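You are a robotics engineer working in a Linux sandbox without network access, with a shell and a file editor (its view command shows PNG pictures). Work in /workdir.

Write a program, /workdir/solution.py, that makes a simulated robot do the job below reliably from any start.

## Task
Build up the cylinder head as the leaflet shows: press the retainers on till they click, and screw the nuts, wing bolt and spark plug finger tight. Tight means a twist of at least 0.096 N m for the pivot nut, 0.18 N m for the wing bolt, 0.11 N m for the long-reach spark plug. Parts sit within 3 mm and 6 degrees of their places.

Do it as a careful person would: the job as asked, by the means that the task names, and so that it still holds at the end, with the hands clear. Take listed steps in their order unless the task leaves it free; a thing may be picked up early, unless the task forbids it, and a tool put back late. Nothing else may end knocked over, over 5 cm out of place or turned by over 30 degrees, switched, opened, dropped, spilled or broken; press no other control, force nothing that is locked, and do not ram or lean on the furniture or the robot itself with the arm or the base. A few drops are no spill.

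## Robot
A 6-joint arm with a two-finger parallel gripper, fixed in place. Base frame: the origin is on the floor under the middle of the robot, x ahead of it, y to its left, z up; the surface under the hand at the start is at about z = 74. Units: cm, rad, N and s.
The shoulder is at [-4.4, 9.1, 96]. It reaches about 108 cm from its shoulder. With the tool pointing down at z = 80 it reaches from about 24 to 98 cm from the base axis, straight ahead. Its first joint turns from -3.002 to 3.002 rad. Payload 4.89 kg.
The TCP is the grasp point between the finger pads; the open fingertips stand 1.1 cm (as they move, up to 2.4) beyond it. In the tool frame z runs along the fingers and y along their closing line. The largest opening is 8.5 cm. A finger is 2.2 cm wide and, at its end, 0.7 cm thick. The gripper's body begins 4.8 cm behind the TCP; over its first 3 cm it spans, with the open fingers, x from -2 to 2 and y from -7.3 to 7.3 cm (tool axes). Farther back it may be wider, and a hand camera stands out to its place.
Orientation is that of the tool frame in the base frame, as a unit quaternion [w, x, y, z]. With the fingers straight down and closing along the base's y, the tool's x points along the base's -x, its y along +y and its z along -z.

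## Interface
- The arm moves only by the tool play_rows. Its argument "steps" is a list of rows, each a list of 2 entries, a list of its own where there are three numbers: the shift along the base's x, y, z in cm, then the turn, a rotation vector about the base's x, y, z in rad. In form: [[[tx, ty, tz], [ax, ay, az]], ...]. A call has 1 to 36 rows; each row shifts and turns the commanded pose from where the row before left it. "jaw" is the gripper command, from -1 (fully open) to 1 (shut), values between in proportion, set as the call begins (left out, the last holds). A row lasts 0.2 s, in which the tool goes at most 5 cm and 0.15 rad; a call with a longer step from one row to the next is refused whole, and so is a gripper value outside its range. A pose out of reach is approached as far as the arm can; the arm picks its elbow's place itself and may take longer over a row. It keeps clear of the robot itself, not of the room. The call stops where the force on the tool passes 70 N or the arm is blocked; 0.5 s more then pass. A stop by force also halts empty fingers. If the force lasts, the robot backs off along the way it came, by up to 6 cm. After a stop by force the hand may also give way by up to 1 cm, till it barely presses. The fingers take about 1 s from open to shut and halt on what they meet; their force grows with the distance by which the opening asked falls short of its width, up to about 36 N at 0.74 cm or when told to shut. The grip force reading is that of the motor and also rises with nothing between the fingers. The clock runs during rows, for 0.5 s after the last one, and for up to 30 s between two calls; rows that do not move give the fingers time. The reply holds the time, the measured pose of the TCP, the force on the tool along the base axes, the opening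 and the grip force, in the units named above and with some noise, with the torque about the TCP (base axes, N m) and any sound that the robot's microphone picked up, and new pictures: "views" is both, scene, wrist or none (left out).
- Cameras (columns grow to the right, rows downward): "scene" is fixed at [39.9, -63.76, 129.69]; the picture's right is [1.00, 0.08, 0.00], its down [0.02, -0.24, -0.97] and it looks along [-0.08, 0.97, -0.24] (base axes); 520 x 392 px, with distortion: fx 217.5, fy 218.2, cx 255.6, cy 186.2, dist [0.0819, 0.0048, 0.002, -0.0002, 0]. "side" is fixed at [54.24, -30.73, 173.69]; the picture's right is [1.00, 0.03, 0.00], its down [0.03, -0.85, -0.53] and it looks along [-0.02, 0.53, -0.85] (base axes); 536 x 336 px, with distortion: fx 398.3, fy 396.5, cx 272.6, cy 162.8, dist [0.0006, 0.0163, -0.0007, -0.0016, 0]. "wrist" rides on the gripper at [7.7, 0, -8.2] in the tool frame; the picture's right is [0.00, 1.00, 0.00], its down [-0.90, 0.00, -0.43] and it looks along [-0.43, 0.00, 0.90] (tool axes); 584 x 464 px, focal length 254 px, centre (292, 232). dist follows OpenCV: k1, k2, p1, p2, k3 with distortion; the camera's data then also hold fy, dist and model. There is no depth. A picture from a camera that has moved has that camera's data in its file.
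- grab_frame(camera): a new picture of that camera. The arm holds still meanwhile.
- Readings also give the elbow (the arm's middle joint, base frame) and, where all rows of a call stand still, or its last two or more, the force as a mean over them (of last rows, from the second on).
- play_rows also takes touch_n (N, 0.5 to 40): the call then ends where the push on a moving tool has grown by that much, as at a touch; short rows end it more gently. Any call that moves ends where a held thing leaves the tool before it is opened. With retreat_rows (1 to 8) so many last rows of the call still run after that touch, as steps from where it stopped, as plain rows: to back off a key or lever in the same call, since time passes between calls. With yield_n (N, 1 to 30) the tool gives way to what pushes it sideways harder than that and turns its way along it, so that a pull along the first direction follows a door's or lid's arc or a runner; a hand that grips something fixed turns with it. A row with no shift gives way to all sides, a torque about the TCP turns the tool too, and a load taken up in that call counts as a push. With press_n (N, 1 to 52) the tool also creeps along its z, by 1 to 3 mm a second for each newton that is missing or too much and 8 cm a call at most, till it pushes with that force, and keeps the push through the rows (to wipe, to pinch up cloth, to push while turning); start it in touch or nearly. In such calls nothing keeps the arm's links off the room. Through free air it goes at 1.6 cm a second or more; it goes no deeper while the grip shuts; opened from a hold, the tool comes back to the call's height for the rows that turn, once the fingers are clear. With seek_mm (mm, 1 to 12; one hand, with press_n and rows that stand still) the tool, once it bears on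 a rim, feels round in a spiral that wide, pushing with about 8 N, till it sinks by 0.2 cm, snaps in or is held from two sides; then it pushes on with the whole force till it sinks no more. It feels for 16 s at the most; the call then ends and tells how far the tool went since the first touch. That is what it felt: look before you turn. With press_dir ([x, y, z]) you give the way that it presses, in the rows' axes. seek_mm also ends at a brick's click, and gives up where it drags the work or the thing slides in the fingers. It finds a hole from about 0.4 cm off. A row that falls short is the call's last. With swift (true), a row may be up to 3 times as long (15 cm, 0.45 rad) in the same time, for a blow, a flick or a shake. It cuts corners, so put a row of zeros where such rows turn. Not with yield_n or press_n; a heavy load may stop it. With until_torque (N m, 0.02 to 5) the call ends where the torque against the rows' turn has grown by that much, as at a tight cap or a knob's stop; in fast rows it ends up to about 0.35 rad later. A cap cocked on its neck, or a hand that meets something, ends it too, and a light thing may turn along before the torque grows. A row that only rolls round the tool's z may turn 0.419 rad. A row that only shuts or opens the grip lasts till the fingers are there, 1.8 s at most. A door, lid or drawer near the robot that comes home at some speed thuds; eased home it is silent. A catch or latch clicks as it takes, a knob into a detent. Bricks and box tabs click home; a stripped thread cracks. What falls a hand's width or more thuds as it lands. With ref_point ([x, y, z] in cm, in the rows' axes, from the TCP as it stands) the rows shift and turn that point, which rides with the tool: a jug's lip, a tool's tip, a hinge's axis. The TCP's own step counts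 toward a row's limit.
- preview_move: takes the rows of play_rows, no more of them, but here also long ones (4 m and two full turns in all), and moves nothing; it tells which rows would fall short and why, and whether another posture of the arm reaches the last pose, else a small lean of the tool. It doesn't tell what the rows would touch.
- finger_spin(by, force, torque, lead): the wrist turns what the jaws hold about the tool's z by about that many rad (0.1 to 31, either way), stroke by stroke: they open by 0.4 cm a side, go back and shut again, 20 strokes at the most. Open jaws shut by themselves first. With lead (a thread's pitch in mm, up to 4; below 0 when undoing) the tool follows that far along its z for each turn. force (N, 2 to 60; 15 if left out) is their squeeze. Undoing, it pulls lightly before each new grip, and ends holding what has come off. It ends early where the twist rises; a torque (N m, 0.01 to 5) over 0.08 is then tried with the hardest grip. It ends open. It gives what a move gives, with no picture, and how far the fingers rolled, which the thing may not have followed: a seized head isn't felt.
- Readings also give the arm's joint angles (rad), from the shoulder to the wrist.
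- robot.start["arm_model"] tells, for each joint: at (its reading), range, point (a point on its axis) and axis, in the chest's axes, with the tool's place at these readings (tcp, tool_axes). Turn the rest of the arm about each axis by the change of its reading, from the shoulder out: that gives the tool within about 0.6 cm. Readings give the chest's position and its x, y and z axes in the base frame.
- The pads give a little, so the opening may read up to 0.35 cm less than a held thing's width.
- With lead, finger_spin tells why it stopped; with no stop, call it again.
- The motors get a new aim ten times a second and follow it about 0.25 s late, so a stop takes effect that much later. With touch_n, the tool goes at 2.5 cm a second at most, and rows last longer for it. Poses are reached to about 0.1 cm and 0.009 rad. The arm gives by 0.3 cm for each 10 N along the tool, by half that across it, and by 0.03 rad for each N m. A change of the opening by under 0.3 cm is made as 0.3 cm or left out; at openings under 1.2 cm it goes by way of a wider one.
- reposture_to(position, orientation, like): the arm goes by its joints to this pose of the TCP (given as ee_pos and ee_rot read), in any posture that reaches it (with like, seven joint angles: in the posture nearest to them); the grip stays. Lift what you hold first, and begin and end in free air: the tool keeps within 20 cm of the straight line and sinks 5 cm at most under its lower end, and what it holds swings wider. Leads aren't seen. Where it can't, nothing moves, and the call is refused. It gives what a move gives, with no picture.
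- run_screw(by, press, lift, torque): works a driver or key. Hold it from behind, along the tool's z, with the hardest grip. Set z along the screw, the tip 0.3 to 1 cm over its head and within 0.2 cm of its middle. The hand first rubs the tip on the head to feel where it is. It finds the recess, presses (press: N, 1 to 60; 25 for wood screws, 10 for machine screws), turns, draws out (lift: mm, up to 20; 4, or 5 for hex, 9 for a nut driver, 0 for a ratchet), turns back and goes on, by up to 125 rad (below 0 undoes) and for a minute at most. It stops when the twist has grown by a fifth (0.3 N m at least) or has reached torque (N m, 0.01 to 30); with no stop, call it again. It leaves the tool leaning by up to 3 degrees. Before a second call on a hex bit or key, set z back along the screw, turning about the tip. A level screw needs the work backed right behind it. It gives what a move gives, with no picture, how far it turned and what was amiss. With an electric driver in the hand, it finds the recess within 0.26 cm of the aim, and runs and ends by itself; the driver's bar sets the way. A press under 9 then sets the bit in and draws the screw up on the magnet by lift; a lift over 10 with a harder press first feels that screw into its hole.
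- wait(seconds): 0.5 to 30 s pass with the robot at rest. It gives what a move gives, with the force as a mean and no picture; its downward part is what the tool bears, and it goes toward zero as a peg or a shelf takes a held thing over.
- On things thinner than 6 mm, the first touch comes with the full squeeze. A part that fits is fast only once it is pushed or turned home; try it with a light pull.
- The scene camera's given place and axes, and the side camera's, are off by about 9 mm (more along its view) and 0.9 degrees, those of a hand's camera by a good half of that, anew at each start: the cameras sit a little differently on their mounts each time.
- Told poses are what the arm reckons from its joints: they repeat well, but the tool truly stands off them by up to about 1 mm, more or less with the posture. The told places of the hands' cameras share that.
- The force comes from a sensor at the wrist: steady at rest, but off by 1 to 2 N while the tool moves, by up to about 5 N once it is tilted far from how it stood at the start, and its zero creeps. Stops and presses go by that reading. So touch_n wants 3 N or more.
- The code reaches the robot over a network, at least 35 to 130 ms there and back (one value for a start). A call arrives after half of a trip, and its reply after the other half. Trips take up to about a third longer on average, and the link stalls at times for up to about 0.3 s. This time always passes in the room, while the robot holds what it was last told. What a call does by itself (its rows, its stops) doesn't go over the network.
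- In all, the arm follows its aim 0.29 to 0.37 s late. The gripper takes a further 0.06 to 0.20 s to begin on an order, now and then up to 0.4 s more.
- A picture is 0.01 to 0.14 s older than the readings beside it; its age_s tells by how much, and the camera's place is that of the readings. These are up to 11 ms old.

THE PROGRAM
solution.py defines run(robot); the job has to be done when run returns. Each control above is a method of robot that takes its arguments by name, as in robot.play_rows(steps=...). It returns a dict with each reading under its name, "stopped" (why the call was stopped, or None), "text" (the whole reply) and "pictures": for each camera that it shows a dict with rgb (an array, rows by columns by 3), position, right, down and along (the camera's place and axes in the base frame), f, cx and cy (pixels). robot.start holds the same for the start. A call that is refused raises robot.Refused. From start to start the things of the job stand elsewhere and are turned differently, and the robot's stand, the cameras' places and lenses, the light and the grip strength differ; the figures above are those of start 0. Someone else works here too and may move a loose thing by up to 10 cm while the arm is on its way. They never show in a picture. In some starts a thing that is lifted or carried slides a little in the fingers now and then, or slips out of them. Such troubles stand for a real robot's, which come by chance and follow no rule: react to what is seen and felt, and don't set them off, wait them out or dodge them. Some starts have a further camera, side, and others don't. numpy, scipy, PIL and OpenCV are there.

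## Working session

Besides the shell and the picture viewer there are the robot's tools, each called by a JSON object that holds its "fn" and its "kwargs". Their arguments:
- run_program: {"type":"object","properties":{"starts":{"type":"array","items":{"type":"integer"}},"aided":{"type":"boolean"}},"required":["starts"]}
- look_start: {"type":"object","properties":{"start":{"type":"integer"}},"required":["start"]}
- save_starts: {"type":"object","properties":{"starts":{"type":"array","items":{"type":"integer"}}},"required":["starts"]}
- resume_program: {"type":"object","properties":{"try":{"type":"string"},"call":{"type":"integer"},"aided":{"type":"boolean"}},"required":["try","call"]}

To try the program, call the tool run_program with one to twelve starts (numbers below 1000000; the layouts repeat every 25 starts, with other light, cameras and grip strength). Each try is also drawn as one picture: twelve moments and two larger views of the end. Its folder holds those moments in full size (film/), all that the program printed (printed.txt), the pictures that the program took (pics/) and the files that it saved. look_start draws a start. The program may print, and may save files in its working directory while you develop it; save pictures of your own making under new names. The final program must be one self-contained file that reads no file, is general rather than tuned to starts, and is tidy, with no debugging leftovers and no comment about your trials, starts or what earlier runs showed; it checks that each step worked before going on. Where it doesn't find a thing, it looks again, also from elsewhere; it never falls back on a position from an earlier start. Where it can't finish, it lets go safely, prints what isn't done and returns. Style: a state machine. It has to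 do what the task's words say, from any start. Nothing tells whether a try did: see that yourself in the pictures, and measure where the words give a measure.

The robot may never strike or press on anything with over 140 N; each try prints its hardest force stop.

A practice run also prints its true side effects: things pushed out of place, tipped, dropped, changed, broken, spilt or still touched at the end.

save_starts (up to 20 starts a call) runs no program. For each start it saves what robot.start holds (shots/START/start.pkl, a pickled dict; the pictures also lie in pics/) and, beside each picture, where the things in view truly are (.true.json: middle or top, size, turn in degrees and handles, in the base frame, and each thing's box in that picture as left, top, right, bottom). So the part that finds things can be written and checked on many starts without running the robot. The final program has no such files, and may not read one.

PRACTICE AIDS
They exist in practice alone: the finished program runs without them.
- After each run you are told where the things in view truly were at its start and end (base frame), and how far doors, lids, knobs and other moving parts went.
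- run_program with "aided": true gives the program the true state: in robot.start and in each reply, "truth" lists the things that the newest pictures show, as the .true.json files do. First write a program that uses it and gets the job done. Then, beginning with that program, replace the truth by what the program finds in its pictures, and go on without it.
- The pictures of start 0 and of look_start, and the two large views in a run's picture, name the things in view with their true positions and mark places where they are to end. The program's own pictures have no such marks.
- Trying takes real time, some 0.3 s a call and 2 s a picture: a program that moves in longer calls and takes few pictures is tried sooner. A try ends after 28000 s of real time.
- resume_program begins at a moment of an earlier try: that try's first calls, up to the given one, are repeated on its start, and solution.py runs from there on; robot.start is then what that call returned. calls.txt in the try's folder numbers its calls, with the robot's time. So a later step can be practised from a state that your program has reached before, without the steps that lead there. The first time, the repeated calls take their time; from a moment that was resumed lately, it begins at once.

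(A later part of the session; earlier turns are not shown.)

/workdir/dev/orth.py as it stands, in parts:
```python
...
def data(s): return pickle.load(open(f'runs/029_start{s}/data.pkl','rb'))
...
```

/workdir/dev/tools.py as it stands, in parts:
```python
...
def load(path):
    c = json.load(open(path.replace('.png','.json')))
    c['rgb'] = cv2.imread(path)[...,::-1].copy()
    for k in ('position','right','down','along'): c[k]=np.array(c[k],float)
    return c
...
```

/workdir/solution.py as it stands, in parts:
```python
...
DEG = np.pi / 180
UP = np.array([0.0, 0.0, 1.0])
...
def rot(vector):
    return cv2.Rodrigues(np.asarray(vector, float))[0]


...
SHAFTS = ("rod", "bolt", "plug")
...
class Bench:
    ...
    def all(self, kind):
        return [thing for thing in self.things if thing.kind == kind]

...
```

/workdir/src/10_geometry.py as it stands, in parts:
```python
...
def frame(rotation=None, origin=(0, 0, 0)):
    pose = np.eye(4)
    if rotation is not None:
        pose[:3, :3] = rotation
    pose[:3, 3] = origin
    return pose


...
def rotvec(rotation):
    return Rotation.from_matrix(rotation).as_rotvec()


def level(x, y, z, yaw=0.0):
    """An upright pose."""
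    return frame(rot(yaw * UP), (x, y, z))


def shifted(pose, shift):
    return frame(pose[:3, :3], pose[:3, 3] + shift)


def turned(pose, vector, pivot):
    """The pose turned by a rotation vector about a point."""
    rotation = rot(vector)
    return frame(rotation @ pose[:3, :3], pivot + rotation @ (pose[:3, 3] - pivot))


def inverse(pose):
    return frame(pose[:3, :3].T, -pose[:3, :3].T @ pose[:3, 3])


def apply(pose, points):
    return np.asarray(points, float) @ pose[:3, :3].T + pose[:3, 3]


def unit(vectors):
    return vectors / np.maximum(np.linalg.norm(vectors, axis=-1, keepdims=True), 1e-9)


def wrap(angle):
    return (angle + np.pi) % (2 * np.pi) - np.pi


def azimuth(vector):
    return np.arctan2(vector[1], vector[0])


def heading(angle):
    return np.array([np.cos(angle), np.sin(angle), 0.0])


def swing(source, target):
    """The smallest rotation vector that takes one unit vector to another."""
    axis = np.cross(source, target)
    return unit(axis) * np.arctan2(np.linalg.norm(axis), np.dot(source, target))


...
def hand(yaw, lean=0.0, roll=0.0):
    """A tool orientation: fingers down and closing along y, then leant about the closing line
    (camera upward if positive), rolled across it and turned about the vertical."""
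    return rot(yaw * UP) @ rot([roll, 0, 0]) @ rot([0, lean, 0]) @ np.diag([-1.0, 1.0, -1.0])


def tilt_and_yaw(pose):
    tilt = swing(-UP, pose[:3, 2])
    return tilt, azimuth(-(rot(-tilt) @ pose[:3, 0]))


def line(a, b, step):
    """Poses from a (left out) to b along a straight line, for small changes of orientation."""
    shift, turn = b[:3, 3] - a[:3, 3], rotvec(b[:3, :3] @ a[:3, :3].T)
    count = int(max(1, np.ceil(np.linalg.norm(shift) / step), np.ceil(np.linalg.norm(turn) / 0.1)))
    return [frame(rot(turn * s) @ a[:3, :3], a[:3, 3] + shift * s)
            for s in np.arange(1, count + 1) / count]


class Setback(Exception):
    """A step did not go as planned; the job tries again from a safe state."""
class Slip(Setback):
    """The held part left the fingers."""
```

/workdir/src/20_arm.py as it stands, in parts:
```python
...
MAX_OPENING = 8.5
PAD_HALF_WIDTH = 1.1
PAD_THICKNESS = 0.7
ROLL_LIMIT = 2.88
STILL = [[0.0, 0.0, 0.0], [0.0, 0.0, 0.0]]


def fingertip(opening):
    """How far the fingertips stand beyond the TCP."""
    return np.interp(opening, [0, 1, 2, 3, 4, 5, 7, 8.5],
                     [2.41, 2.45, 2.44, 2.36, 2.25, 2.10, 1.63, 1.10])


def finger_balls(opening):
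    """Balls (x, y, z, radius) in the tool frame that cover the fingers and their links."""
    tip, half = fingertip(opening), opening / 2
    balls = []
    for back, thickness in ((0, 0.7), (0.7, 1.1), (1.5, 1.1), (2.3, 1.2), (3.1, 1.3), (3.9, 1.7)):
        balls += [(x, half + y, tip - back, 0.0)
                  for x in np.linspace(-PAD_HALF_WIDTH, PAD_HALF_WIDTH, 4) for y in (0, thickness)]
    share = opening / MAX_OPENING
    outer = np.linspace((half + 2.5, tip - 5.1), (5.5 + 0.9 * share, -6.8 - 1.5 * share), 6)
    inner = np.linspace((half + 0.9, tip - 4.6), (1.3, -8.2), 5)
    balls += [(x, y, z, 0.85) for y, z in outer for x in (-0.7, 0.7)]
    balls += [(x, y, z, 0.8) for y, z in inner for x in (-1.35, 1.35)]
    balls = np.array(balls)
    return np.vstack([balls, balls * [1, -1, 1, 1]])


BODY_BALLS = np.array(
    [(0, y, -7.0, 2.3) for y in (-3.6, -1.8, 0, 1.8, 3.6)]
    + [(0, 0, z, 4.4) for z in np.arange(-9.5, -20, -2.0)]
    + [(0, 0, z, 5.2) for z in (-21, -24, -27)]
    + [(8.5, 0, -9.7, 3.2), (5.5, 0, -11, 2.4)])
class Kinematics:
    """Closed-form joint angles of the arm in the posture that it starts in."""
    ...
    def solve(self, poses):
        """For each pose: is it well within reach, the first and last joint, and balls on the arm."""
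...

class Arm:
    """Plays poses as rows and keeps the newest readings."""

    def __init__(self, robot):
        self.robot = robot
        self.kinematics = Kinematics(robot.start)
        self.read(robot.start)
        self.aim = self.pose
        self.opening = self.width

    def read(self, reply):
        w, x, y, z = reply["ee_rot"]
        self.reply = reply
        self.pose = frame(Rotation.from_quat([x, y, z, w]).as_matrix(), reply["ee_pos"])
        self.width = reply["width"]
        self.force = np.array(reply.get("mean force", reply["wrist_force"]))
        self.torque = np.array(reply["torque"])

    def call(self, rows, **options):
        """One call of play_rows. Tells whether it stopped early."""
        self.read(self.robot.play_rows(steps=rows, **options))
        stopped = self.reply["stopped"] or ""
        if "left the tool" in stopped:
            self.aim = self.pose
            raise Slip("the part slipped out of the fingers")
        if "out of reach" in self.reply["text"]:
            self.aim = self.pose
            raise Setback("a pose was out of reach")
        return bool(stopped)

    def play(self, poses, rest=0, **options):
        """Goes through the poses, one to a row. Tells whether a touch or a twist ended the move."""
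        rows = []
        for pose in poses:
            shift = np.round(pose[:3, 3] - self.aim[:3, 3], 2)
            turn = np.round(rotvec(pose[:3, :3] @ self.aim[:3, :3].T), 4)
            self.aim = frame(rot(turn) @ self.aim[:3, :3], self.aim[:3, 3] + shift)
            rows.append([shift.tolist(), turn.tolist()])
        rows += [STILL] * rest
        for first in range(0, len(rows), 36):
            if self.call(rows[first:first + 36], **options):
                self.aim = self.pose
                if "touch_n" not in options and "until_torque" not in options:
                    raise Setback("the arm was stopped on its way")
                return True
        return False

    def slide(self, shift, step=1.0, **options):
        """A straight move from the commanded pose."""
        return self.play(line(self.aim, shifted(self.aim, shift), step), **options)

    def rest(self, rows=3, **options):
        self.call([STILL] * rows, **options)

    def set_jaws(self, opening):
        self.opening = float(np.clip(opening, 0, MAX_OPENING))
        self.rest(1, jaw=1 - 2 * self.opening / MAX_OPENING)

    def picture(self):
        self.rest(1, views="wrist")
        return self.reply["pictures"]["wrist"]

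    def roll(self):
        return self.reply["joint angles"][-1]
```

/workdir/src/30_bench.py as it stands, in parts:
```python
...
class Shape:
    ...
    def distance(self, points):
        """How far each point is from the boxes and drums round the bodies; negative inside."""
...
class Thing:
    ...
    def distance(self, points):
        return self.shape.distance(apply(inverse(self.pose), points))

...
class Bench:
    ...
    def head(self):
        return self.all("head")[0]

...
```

View /tmp/a.png

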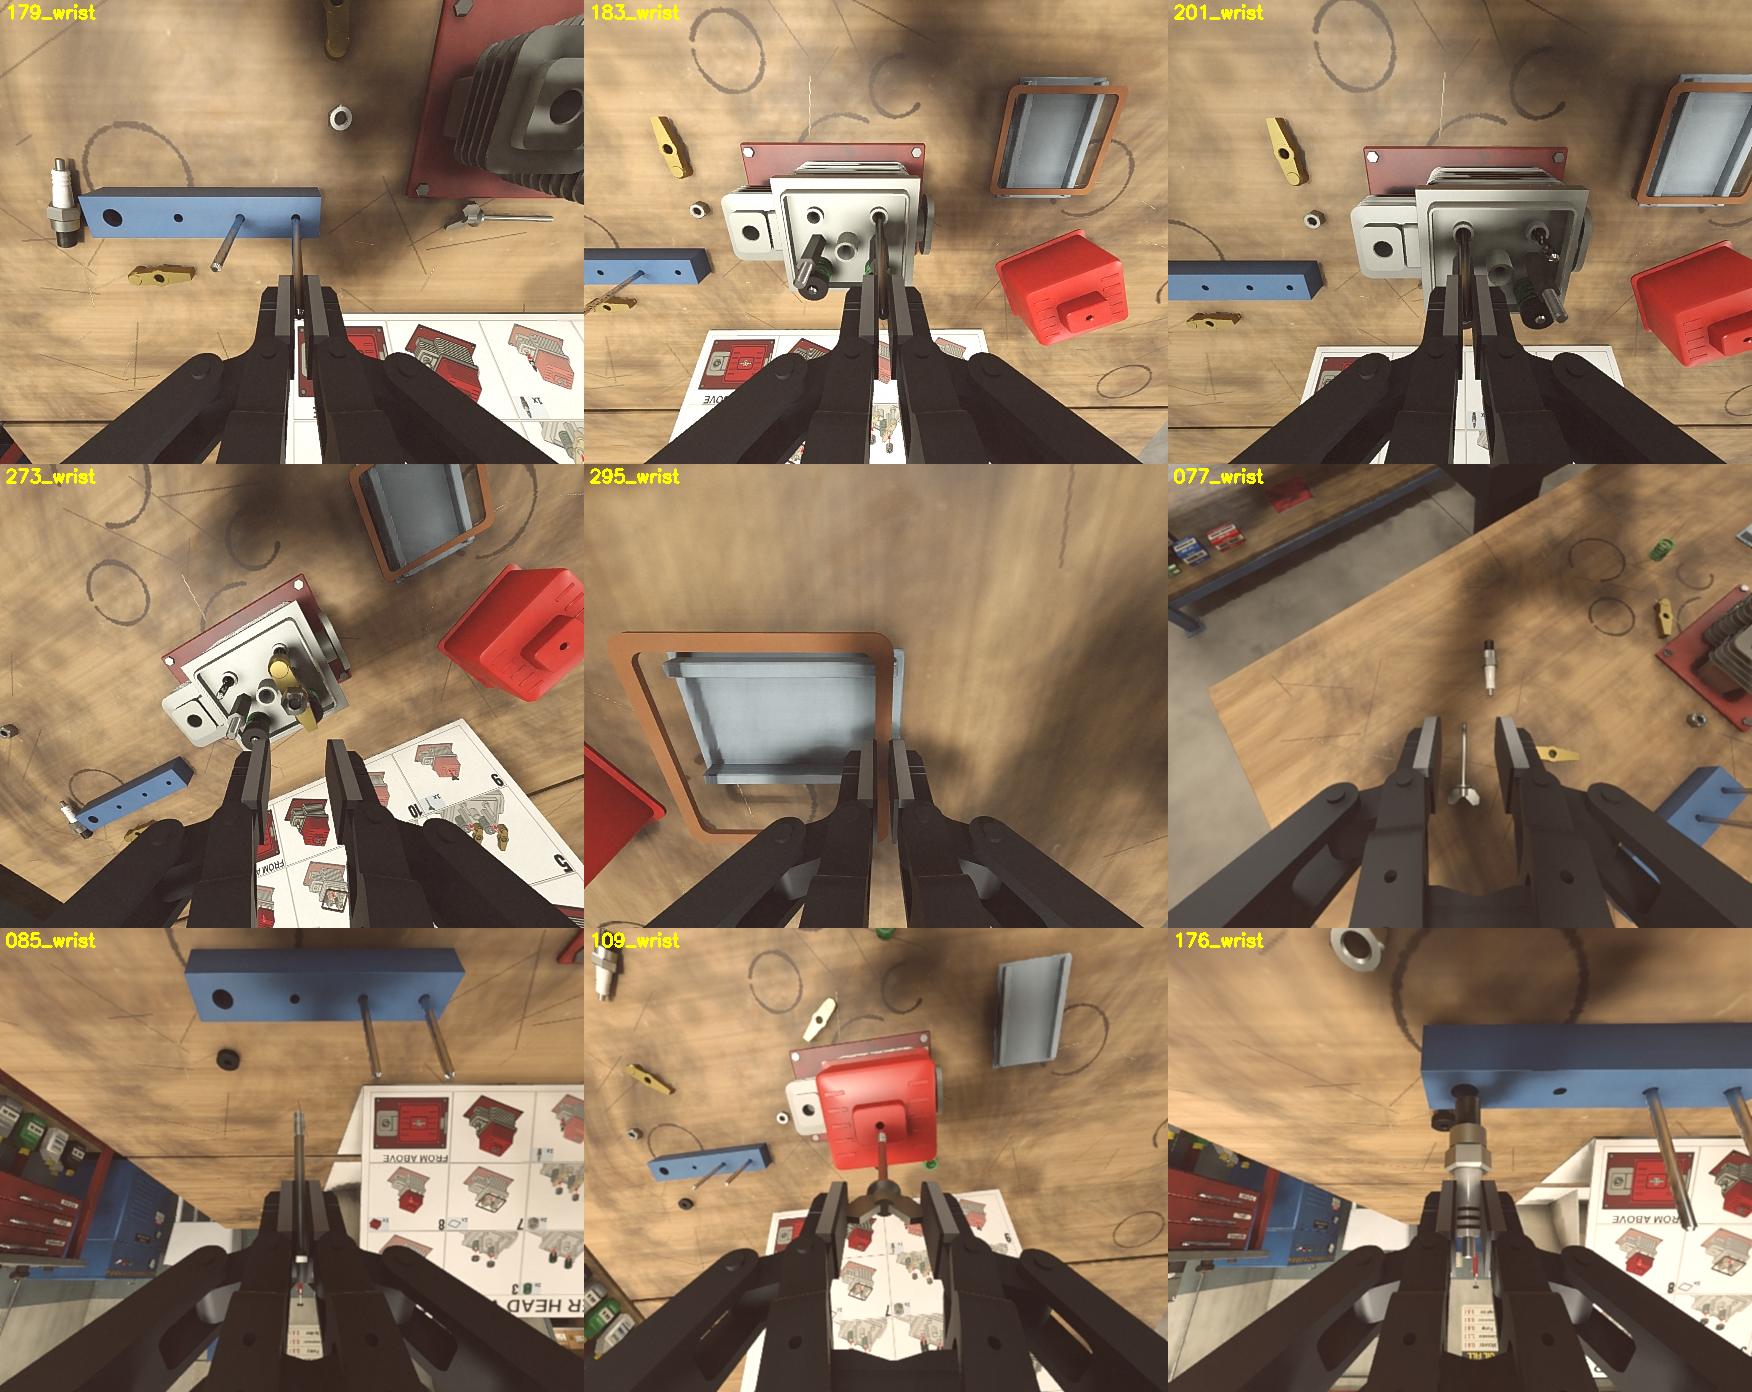

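```bash
cd /workdir; cp -r src /workdir/dev/src_v0; python - <<'EOF'
import re
p='src/20_arm.py'; s=open(p).read()
i=s.index('class Arm:')
s=s[:i]+'''class Arm:
    """Plays poses as rows and keeps the newest readings."""

    def __init__(self, robot):
        self.robot = robot
        self.kinematics = Kinematics(robot.start)
        self.sounds = []
        self.read(robot.start)
        self.opening = self.width

    def read(self, reply):
        w, x, y, z = reply["ee_rot"]
        self.reply = reply
        self.pose = frame(Rotation.from_quat([x, y, z, w]).as_matrix(), reply["ee_pos"])
        self.width, self.roll = reply["width"], reply["joint angles"][-1]
        self.force = np.array(reply.get("mean force", reply["wrist_force"]))
        self.sounds += [text for text in reply.get("text", "").splitlines() if text.startswith("heard")]

    def heard(self, sound):
        return any(sound in text for text in self.sounds)

    def call(self, rows, **options):
        """One call of play_rows. Tells whether it stopped early."""
        try:
            self.read(self.robot.play_rows(steps=rows, **options))
        except self.robot.Refused as refusal:
            raise Setback(f"a move was refused: {refusal}") from refusal
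        stopped = self.reply["stopped"] or ""
        if "left the tool" in stopped:
            raise Slip("the part slipped out of the fingers")
        if "out of reach" in self.reply["text"]:
            raise Setback("a pose was out of reach")
        return bool(stopped)

    def play(self, poses, rest=0, **options):
        """Goes through the poses, one to a row. Tells whether a touch or a twist ended the move."""
        rows, aim = [], self.pose
        for pose in poses:
            shift = np.round(pose[:3, 3] - aim[:3, 3], 2)
            turn = np.round(rotvec(pose[:3, :3] @ aim[:3, :3].T), 4)
            aim = frame(rot(turn) @ aim[:3, :3], aim[:3, 3] + shift)
            rows.append([shift.tolist(), turn.tolist()])
        rows += [STILL] * rest
        for first in range(0, len(rows), 36):
            if self.call(rows[first:first + 36], **options):
                if "touch_n" not in options and "until_torque" not in options:
                    raise Setback("the arm was stopped on its way")
                return True
        return False

    def go(self, pose, step=1.0, **options):
        return self.play(line(self.pose, pose, step), **options)

    def slide(self, shift, step=1.0, **options):
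        return self.go(shifted(self.pose, shift), step, **options)

    def feel(self, pose, step=0.12):
        """Creeps toward a pose. Tells whether it touched something on the way."""
        return self.go(pose, step, touch_n=TOUCH)

    def turn(self, angle, pivot, step, **options):
        """Turns the tool clockwise about a vertical axis."""
        angles = np.linspace(0, angle, int(abs(angle) / step) + 2)[1:]
        return self.play([turned(self.pose, -part * UP, pivot) for part in angles], **options)

    def rest(self, rows=3, **options):
        self.call([STILL] * rows, **options)

    def jaw(self, opening):
        """The gripper command for an opening."""
        self.opening = float(np.clip(opening, 0, MAX_OPENING))
        return 1 - 2 * self.opening / MAX_OPENING

    def set_jaws(self, opening):
        """Opens or shuts the fingers and waits till they stand still."""
        self.rest(1, jaw=self.jaw(opening))
        for _ in range(4):
            before = self.width
            if abs(before - self.opening) < 0.12:
                return
            self.rest(1)
            if abs(self.width - before) < 0.06:
                return

    def twist(self, readings=1):
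        """The torque about the vertical, at rest."""
        values = []
        for _ in range(readings):
            self.rest(1)
            values.append(self.reply["torque"][2])
        return np.mean(values)

    def picture(self):
        self.rest(1, views="wrist")
        return self.reply["pictures"]["wrist"]
'''
s=s.replace('''ROLL_LIMIT = 2.88
''','''ROLL_LIMIT = 2.88
TOUCH = 4.0
CAMERA_PLACE = np.array([7.7, 0.0, -8.2])
''')
s=s.replace('''                  for x in np.linspace(-PAD_HALF_WIDTH, PAD_HALF_WIDTH, 4) for y in (0, thickness)]''','''                  for x in np.linspace(-PAD_HALF_WIDTH, PAD_HALF_WIDTH, 5) for y in (0, thickness)]''')
open(p,'w').write(s)
EOF
python - <<'EOF'
import pickle
A=pickle.load(open('/workdir/runs/029_start101/data.pkl','rb'))
s=A['start']; print({k:(v if k not in('arm_model','truth') else '...') for k,v in s.items()})
EOF
grep -h "heard" runs/0*/printed.txt | grep -o "heard[^|]*" | sort | uniq -c; grep -h "left the tool" runs/0*/printed.txt | cut -c1-400; grep -l "left the tool" runs/0*/printed.txt; grep -ho "STOP .*" runs/0*/printed.txt | sed 's/[0-9.]\+/N/g' | sort | uniq -c
```

```text
{'stopped': None, 'text': 't: 0.0\nee_pos: [44.14, 15.03, 115.51]\nee_rot: [0.001, 0.0, 1.0, 0.0]\nwrist_force: [0.0, 0.0, 0.0]\ntorque: [0.0, 0.0, 0.0]\nwidth: 8.53\ngripper_force: 0.1\njoint angles: [0.042, -0.248, 0.0, 1.754, 1.508, 1.571, 0.042]\nelbow: [-4.4, 0.3, 137.21]\nchest position: [-0.01, -0.02, 95.99]\nchest axes: [[1.0, 0.0, 0.0], [0.0, 1.0, 0.0], [0.0, 0.0, 1.0]]', 't': 0.0, 'ee_pos': [44.14, 15.03, 115.51], 'ee_rot': [0.001, 0.0, 1.0, 0.0], 'wrist_force': [0.0, 0.0, 0.0], 'torque': [0.0, 0.0, 0.0], 'width': 8.53, 'gripper_force': 0.1, 'joint angles': [0.042, -0.248, 0.0, 1.754, 1.508, 1.571, 0.042], 'elbow': [-4.4, 0.3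, 137.21], 'chest position': [-0.01, -0.02, 95.99], 'chest axes': [[1.0, 0.0, 0.0], [0.0, 1.0, 0.0], [0.0, 0.0, 1.0]], 'truth': '...', 'arm_model': '...'}
      2 heard: snap 
      1 heard: thud 
 t: 13.5 | ee_pos: [48.98, 11.0, 94.15] | wrist_force: [0.5, -0.4, -0.5] | torque: [0.06, 0.07, -0.02] | width: 0.0 | gripper_force: 20.6 | stopped in row 5: the held thing left the tool; the commanded pose is now the measured one | STOP stopped in row 5: the held thing left the tool; the commanded pose is now the measured one
-1.970 [0.03, 0.04, -0.02] 3.56 3.074 stopped in row 5: the held thing left the tool; the commanded pose is now the measured one stopped in row 5: the held thing left the tool; the commanded pose is now the me
runs/014_start15/printed.txt
runs/020_start15/printed.txt
    513 STOP None
      1 STOP stopped in row N: it sank and bears again, or is held from two sides; the commanded pose is now the measured one
     30 STOP stopped in row N: the force on the tool changed by as much as was asked; the commanded pose now lies on the row's line, as far along as the tool got
      1 STOP stopped in row N: the held thing left the tool; the commanded pose is now the measured one
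      2 STOP the grip shut on nothing
      3 STOP the twist at the wrist rose to the torque asked for
```

```bash
cd /workdir; cut -c1-260 runs/014_start15/printed.txt | head -24; sed -n '/^def run/,$p' runs/014_start15/solution.py | head -20; sed -n '/^def run/,$p' runs/015_start15/solution.py | head -20
```

```text
 t: 3.5 | ee_pos: [48.99, 11.0, 100.02] | wrist_force: [0.6, -0.3, 0.2] | mean force: [0.63, 0.11, 0.06] | torque: [0.03, 0.08, 0.01] | width: 2.23 | gripper_force: 0.0 | STOP None
 t: 5.5 | ee_pos: [49.03, 11.01, 80.03] | wrist_force: [0.5, -0.1, 0.0] | mean force: [0.93, -0.3, -0.37] | torque: [0.01, 0.08, 0.02] | width: 2.23 | gripper_force: 0.1 | STOP None
 t: 8.2 | ee_pos: [49.08, 10.97, 77.71] | wrist_force: [0.7, -0.6, 0.6] | mean force: [0.57, -0.67, 0.48] | torque: [0.09, 0.1, 0.0] | width: 2.23 | gripper_force: 0.1 | STOP None
jaw 0.00 t: 10.5 | ee_pos: [49.07, 10.98, 77.71] | wrist_force: [0.1, -0.1, 0.1] | mean force: [0.09, -0.43, 0.2] | torque: [-0.01, -0.01, 0.01] | width: 0.65 | gripper_force: 26.3 | STOP None
 t: 12.2 | ee_pos: [49.03, 11.01, 79.98] | wrist_force: [0.1, -0.2, -0.5] | mean force: [0.07, -0.11, -0.31] | torque: [0.02, 0.03, 0.0] | width: 0.65 | gripper_force: 26.5 | STOP None
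 t: 13.5 | ee_pos: [48.98, 11.0, 94.15] | wrist_force: [0.5, -0.4, -0.5] | torque: [0.06, 0.07, -0.02] | width: 0.0 | gripper_force: 20.6 | stopped in row 5: the held thing left the tool; the commanded pose is now the measured one | STOP stopped in row 5: the 
 t: 15.6 | ee_pos: [56.04, -10.0, 98.05] | wrist_force: [-0.3, 0.1, 0.2] | mean force: [0.16, -0.54, 0.35] | torque: [-0.03, -0.03, 0.0] | width: 0.0 | gripper_force: 20.5 | STOP None
 t: 20.8 | ee_pos: [56.15, -9.97, 87.87] | wrist_force: [0.7, -0.2, 0.6] | mean force: [0.49, -0.24, 0.43] | torque: [0.03, 0.11, 0.0] | width: 0.0 | gripper_force: 20.3 | STOP None
down t: 24.3 | ee_pos: [56.18, -9.97, 87.28] | wrist_force: [0.8, -0.1, 0.2] | torque: [0.01, 0.14, 0.02] | width: 0.0 | gripper_force: 19.9 | stopped in row 15: the force on the tool changed by as much as was asked; the commanded pose now lies on the row's li
jaw 1.40 t: 26.6 | ee_pos: [56.19, -9.97, 87.28] | wrist_force: [0.5, 0.0, 0.3] | mean force: [0.34, -0.12, 0.2] | torque: [-0.02, 0.08, 0.0] | width: 1.4 | gripper_force: 0.1 | STOP None
 t: 29.1 | ee_pos: [56.18, -9.97, 101.25] | wrist_force: [0.2, -0.2, -0.7] | mean force: [0.02, -0.06, -0.37] | torque: [0.02, 0.04, -0.01] | width: 1.4 | gripper_force: 0.0 | STOP None
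 t: 30.0 | ee_pos: [56.18, -9.97, 101.24] | wrist_force: [0.0, -0.2, -0.5] | mean force: [0.11, -0.18, -0.59] | torque: [0.01, 0.01, 0.0] | width: 1.4 | gripper_force: 0.0 | STOP None
TRUTH cork cover gasket [52.9, 11.3, 75.5] -95.0 0
 t: 32.5 | ee_pos: [70.41, 9.51, 102.06] | wrist_force: [0.0, -0.1, 0.6] | mean force: [0.54, 0.28, 0.17] | torque: [0.0, 0.0, 0.0] | width: 5.54 | gripper_force: 0.1 | STOP None
 t: 41.3 | ee_pos: [70.41, 9.5, 83.19] | wrist_force: [0.3, -0.4, 0.4] | mean force: [0.36, -0.22, 0.36] | torque: [0.04, 0.05, 0.01] | width: 5.54 | gripper_force: 0.1 | STOP None
jaw 0.00 t: 44.2 | ee_pos: [70.41, 9.5, 83.2] | wrist_force: [0.5, -0.2, 0.7] | mean force: [0.37, -0.29, 0.44] | torque: [0.01, 0.07, 0.01] | width: 0.0 | gripper_force: 21.7 | STOP None
 t: 47.3 | ee_pos: [70.34, 9.48, 102.98] | wrist_force: [0.6, 0.1, -0.7] | mean force: [0.5, 0.01, -0.32] | torque: [-0.02, 0.1, -0.01] | width: 0.0 | gripper_force: 22.2 | STOP None
 t: 48.1 | ee_pos: [70.35, 9.48, 102.97] | wrist_force: [0.7, 0.1, -0.4] | mean force: [0.72, -0.09, -0.63] | torque: [-0.02, 0.11, 0.0] | width: 0.0 | gripper_force: 21.8 | STOP None
TRUTH cork cover gasket [52.9, 11.3, 75.5] -95.0 0
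TRUTH red rocker cover [74.2, 16.9, 78.0] -146.0 0
 t: 50.6 | ee_pos: [61.09, -9.97, 102.99] | wrist_force: [0.5, 0.2, 0.0] | mean force: [0.16, -0.3, -0.09] | torque: [-0.04, 0.08, 0.0] | width: 0.0 | gripper_force: 21.7 | STOP None
 t: 51.5 | ee_pos: [61.09, -9.97, 102.99] | wrist_force: [0.5, 0.2, -0.2] | mean force: [0.46, 0.27, -0.08] | torque: [-0.03, 0.08, 0.0] | width: 0.0 | gripper_force: 22.1 | STOP None
TRUTH cork cover gasket [52.9, 11.3, 75.5] -95.0 0
TRUTH red rocker cover [74.2, 16.9, 78.0] -146.0 0
def run(robot):
    x=X(robot)
    H=np.array([61.05,-9.97,74])
    R=Rz(np.pi/2)@DOWN
    x.goto([49,11,100],R,jaw=1-2*2.2/8.5)
    x.goto([49.05,11,80],R)
    x.goto([49.05,11,75.3+2.44],R,v=0.3,touch_n=4)
    x.jaw(0)
    x.goto([49.05,11,80],R,v=1)
    x.goto([49.05,11,98],R)
    T=H+[-4.95,0,0]
    x.goto([T[0],T[1],98],R)
    x.goto(T+[0,0,11.5+2.44],R,v=1,touch_n=4)
    x.down(1.5,0.05,touch_n=4)
    x.jaw(1.4)
    x.goto(x.p+[0,0,14],v=2)
    x.truth('gasket')
    a=np.radians(-146+180)
    R=Rz(a)@DOWN
    x.goto([70.4,9.5,102],R,jaw=1-2*5.5/8.5)
def run(robot):
    x=X(robot)
    H=np.array([61.05,-9.97,74])
    t=T_(x,'gasket'); a=np.radians(t['yaw']+180)
    P=np.array(t['centre'])+4.95*np.array([-np.sin(a),np.cos(a),0])
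    R=Rz(a)@DOWN
    x.goto([P[0],P[1],100],R,jaw=1-2*2.2/8.5)
    x.goto([P[0],P[1],80],R)
    x.goto([P[0],P[1],75.3+2.44],R,v=0.3,touch_n=4)
    x.jaw(0)
    x.goto([P[0],P[1],80],R,v=1)
    x.goto([P[0],P[1],98],R)
    R=Rz(np.pi/2)@DOWN
    T=H+[-4.95,0,0]
    x.goto([T[0],T[1],98],R)
    x.goto(T+[0,0,11.5+2.44],R,v=1,touch_n=4)
    x.down(1.5,0.05,touch_n=4)
    x.jaw(1.4)
    x.goto(x.p+[0,0,14],v=2)
    x.truth('gasket')
```

```bash
cd /workdir; cat > src/40_planner.py <<'EOF'
# ---------------------------------------------------------------------------------------------
# Planning: clearance, routes, grasps and places
# ---------------------------------------------------------------------------------------------

ARM_RADIUS = 5.5
TRAVEL_MARGIN = 1.8
LEAST_ROOM = 0.2
APPROACH = 5.0
HOVER = 1.6
RETREAT = 3.5


class Hold:
    """A way to take a part: a point between the pads and the closing line (None: any across its
    axis), both in the part's frame, the width there, how far the fingertips go past the point,
    their least height over the part's underside, and the posture from which it is fitted so."""

    def __init__(self, point, closing, width, depth=1.2, floor=0.15, fits=None):
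        self.point, self.closing = np.array(point, float), closing
        self.width, self.depth, self.floor, self.fits = width, depth, floor, fits


HOLDS = {
    "spring": [Hold((0, 0, 1.8), None, 2.3, 0.75, fits="upright"), Hold((0, 0, 1.2), None, 2.3)],
    "retainer": [Hold((0, 0, 0.7), None, 2.35, 0.45, fits="upright"), Hold((0, 0, 0.6), None, 2.35)],
    "nut": [Hold((0, 0, 0.7), heading(k * 60 * DEG), 1.7, 0.5, fits="upright") for k in range(3)]
           + [Hold((0, 0, 0.6), None, 1.96)],
    "rod": [Hold((0, 0, 9.7), None, 0.6, 1.0, fits="upright"),
            Hold((0, 0, 8.8), None, 0.6, floor=0.05, fits="lying"), Hold((0, 0, 5.25), None, 0.6, floor=0.05)],
    "rocker": [Hold((0, 0, 0.8), (0, 1, 0), 1.9, 0.55, fits="upright"),
               Hold((0, 0, 0.7), (0, 1, 0), 1.9), Hold((0, 0, 0.7), (0, 0, 1), 1.35),
               Hold((0.05, 0, 0.7), (1, 0, 0), 6.35)],
    "gasket": [Hold((x, 0, 0.15), (1, 0, 0), 0.7, 0.25, -0.1, "upright") for x in (-5.03, 5.03)],
    "cover": [Hold((0, 0, 7.5), (1, 0, 0), 3.35, 0.65, fits="upright"),
              Hold((0, 0, 7.5), (0, 1, 0), 4.6, 0.65, fits="upright")],
    "bolt": [Hold((0, 0, 8.7), (0, 1, 0), 1.06, 0.55, fits="upright"),
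             Hold((0, 0, 5.7), None, 0.6, floor=0.1, fits="lying"),
             Hold((0, 0, 6.4), None, 0.6, floor=0.1), Hold((0, 0, 4.0), None, 0.6, floor=0.1)],
    "plug": [Hold((0, 0, 6.6), None, 1.15, 1.0, fits="upright"), Hold((0, 0, 6.0), None, 1.2, fits="lying"),
             Hold((0, 0, 5.5), None, 1.2), Hold((0, 0, 3.4), None, 2.4), Hold((0, 0, 0.7), None, 1.4),
             Hold((0, 0, 4.05), (0, 0, 1), 8.1)],
}


class Grasp:
    def __init__(self, pose, hold, opening, cost):
        self.pose, self.hold, self.opening, self.cost = pose, hold, opening, cost

    @property
    def release(self):
        """The opening that lets go of the part."""
        return min(self.hold.width + 0.8, MAX_OPENING)

    def centred(self, held):
        """The part's pose in the tool frame once the pads have closed on it."""
        if self.hold.closing is None:
            turn = swing(held[:3, 2], unit(held[:3, 2] * [1, 0, 1]))
        else:
            closing = held[:3, :3] @ self.hold.closing
            turn = swing(closing, np.sign(closing * [0, 1, 0]))
        point = apply(held, self.hold.point)
        return shifted(turned(held, turn, point), point * [0, -1, 0])


class Place:
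    """Where a part is put: its pose at rest, the turn about the vertical after which it fits as
    well, how far above the pose it could first meet something and how far above it may stop."""

    def __init__(self, name, pose, period, entry, slack):
        self.name, self.pose, self.entry, self.slack = name, pose, entry, slack
        self.poses = [turned(pose, yaw * UP, pose[:3, 3]) for yaw in np.arange(0, 2 * np.pi - 0.01, period)]


class Planner:
    def __init__(self, arm, bench):
        self.arm, self.bench = arm, bench
        self.kinematics = arm.kinematics

    def clearance(self, poses, opening, skip=(), load=None):
        """For each tool pose the room round the robot and the points it carries (tool frame);
        far below zero if the arm does not reach it."""
        poses = np.asarray(poses).reshape(-1, 4, 4)
        balls = [finger_balls(opening), BODY_BALLS]
        if load is not None:
            balls.append(np.c_[load, np.zeros(len(load))])
        balls = np.vstack(balls)
        fine, _, _, links = self.kinematics.solve(poses)
        room = np.full(len(poses), -99.0)
        if fine.any():
            points = balls[:, :3] @ poses[fine, :3, :3].transpose(0, 2, 1) + poses[fine, None, :3, 3]
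            points = np.concatenate([points, links[fine]], 1)
            radii = np.r_[balls[:, 3], np.full(links.shape[1], ARM_RADIUS)]
            over_table = points[..., 2] - self.bench.table + np.where(radii == 0, 0.6, 0)
            room[fine] = (np.minimum(self.bench.distance(points, skip), over_table) - radii).min(1)
        return room

    def room(self, poses, opening, skip, offsets):
        """For each tool pose the least room on the way to it, given as (rise, retreat) offsets."""
        room = np.full(len(poses), 99.0)
        for rise, retreat in offsets:
            alive = np.flatnonzero(room > LEAST_ROOM)
            way = [shifted(poses[k], rise * UP - retreat * poses[k][:3, 2]) for k in alive]
            room[alive] = np.minimum(room[alive], self.clearance(way, opening, skip))
        return room

    def sweep(self, a, b, step):
        """Poses on the straight line from a to b, with the wrist rolling the way that it can."""
        _, first, last, _ = self.kinematics.solve([a, b])
        (tilt_a, yaw_a), (tilt_b, yaw_b) = tilt_and_yaw(a), tilt_and_yaw(b)
        natural = (first[1] - first[0]) - (last[1] - last[0])
        turn = natural + wrap(yaw_b - yaw_a - natural)
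        shift, tilt = b[:3, 3] - a[:3, 3], tilt_b - tilt_a
        count = int(np.ceil(max(1, np.linalg.norm(shift) / step, (abs(turn) + np.linalg.norm(tilt)) / 0.14)))
        return [frame(rot(tilt_a + share * tilt) @ hand(yaw_a + share * turn), a[:3, 3] + share * shift)
                for share in np.arange(1, count + 1) / count]

    def route(self, goal, opening, skip=(), load=None):
        """Rows' poses from where the arm is to the goal: up, across and down."""
        start = self.arm.pose
        step = 4.0 if load is None else 2.5
        tight = min(LEAST_ROOM, self.clearance([start], opening, skip, load)[0] - 0.1)
        heights = self.bench.table + np.array([0, 9, 13, 17, 21, 25, 29, 34, 40])
        for pull, height in sorted(itertools.product((0, 8, 18), heights), key=lambda k: k[1] + 1.5 * k[0]):
            a, b = [shifted(pose, max(0, height - pose[2, 3]) * UP
                            - pull * heading(azimuth(pose[:3, 3] - self.kinematics.base)))
                    for pose in (start, goal)]
            across = self.sweep(a, b, step)
            if self.clearance(across, opening, skip, load).min() < TRAVEL_MARGIN:
                continue
            if self.clearance(line(start, a, 2) + line(b, goal, 2), opening, skip, load).min() < tight:
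                continue
            up = line(start, a, step) + [a] if not np.allclose(start, a) else []
            down = [b] + line(b, goal, step) if not np.allclose(goal, b) else []
            return up + across + down
        raise Setback("there is no free way for the arm")

    def viewpoint(self, point, yaw, opening):
        """A tool pose with the camera at the point, or as near to that as there is room."""
        changes = itertools.product(range(0, 40, 3), (0, 3, 7, 12), (0, 30, -30, 70, -70))
        for pull, rise, turn in sorted(changes, key=lambda k: k[0] + k[1] + abs(k[2]) / 6):
            rotation = hand(yaw + turn * DEG)
            origin = point - rotation @ CAMERA_PLACE
            pose = frame(rotation, origin + rise * UP - pull * heading(azimuth(origin)))
            if self.clearance([pose], opening)[0] > 2.5:
                return pose
        raise Setback("there is no room to look from")

    def grasp_pose(self, part, hold, rotation, opening):
        """The tool pose that has the hold's point between the pads, as deep as is allowed."""
        point = apply(part.pose, hold.point)
        across, closing, along = rotation.T
        sideways = -0.6 * np.clip(across[2] / 0.7, -1, 1) if part.kind in SHAFTS else 0.0
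        overhang = (PAD_HALF_WIDTH * abs(across[2]) + sideways * across[2]
                    + (opening / 2 + PAD_THICKNESS) * abs(closing[2]))
        floor = max(part.bottom + hold.floor, self.bench.table + 0.05)
        depth = min(hold.depth, (point[2] - floor - overhang) / -along[2])
        if depth < 0.08:
            return None
        return frame(rotation, point - sideways * across - (fingertip(hold.width) - depth) * along)

    def grasp_options(self, part, direct):
        """All grasps that suit the part's shape, whatever stands round it."""
        axis = part.pose[:3, 2]
        lying = abs(axis[2]) < 0.7
        posture = "lying" if lying else "upright" if part.upright else "upset"
        for rank, hold in enumerate(HOLDS[part.kind]):
            if hold.fits != posture and (direct or hold.fits is not None):
                continue
            if hold.closing is not None:
                closing = part.pose[:3, :3] @ hold.closing
                yaws = azimuth(closing) + np.array([-90, 90]) * DEG
                if abs(closing[2]) > 0.35:
                    continue
            elif lying:
                yaws = azimuth(axis) + np.array([0] if direct else [0, np.pi])
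            else:
                yaws = np.arange(24) * 15 * DEG
            if direct:
                tilts = [(lean, 0) for lean in ((45, 38, 30) if lying else (0,))]
            else:
                rolls = (0, 12, -12, 22, -22, 32, -32) if lying and hold.closing is None else (0,)
                tilts = itertools.product((0, 12, -12, 24, -24, 36, -36), rolls)
            for (lean, roll), yaw, spare in itertools.product(tilts, yaws, (1.6, 0.8)):
                opening = min(hold.width + spare, MAX_OPENING)
                pose = self.grasp_pose(part, hold, hand(yaw, lean * DEG, roll * DEG), opening)
                if pose is not None:
                    awkward = (45 - lean) / 15 if direct and lying else (abs(lean) + 2 * abs(roll)) / 15
                    yield Grasp(pose, hold, opening, awkward + 0.2 * rank * (not direct) + (spare < 1))

    def grasps(self, part, direct):
        """The grasps that have room, best first. A direct one lets the part be fitted from it."""
        options = list(self.grasp_options(part, direct))
        skip = [part] + (self.bench.all("stand") if part.kind == "gasket" else [])
        found = []
        for opening in {grasp.opening for grasp in options}:
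            group = [grasp for grasp in options if grasp.opening == opening]
            poses = [grasp.pose for grasp in group]
            room = self.room(poses, opening, skip, [(0, 0), (1.5, 0), (3, 0), (APPROACH, 0)])
            for grasp, spare, roll in zip(group, room, self.kinematics.solve(poses)[2]):
                if spare > LEAST_ROOM:
                    grasp.cost += 4 * max(0, 0.7 - spare) + 0.15 * abs(roll - self.arm.roll)
                    found.append(grasp)
        return sorted(found, key=lambda grasp: grasp.cost)

    def placements(self, part, grasp, held, place):
        """The poses of the part in the place that leave the hand room, the best first."""
        tools = [pose @ inverse(held) for pose in place.poses]
        way = [(0, 0), (0, RETREAT / 2), (0, RETREAT), (place.entry / 2, 0), (place.entry + HOVER, 0)]
        room = self.room(tools, grasp.release, [part], way)
        cost = 4 * np.maximum(0, 0.8 - room) + 0.3 * abs(self.kinematics.solve(tools)[2])
        return [place.poses[k] for k in np.argsort(cost) if room[k] > LEAST_ROOM]

    def choose(self, part, grasps, places):
        """The first of the places that one of the grasps can bring the part to, and that grasp."""
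        for place in places:
            for grasp in grasps:
                if self.placements(part, grasp, inverse(grasp.pose) @ part.pose, place):
                    return grasp, place
        return None

    def free_spots(self, radius, near):
        """Points on the table, in easy reach and among the things on it, with room round them."""
        grid = apply(self.bench.head.pose, [(x, y, 0) for x in range(-30, 16, 3) for y in range(-45, 24, 3)])
        grid = grid[[cv2.pointPolygonTest(self.bench.area, tuple(point[:2]), True) > 1 for point in grid]]
        room = self.bench.distance(grid + 0.5 * UP, limit=radius + 8) - radius
        cost = np.linalg.norm(grid - near, axis=1) - 4 * room + 2 * abs(np.hypot(*grid.T[:2]) - 62).clip(12)
        spots = []
        for point in grid[np.argsort(cost)][room[np.argsort(cost)] > 2]:
            if all(np.linalg.norm(point - spot) > 6 for spot in spots):
                spots.append(point)
        return spots[:5]

    def rests(self, part, seat):
        """Places on the table where the part can be put so that it is then easy to fit."""
        if part.kind in SHAFTS:
            rest = lying(part.kind, roll=azimuth(part.pose[2, :2] * (-1, 1)))
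        else:
            rest = level(0, 0, 0)
        rest = shifted(rest, -apply(rest, part.shape.middle) * [1, 1, 0])
        for spot in self.free_spots(part.shape.radius, part.middle):
            for yaw in np.arange(12) * 30 * DEG:
                pose = level(*spot, azimuth(self.bench.head.pose[:3, 0]) + yaw) @ rest
                yield Place("table", pose, 2 * np.pi, 1.0, 1.2)

    def handy(self, part, pose, seats):
        """Whether the part could be brought to one of the seats if it stood in that pose."""
        former, part.pose = part.pose, pose
        found = self.choose(part, self.grasps(part, True)[:12], seats)
        part.pose = former
        return found is not None
EOF
```

```text
(no output)
```

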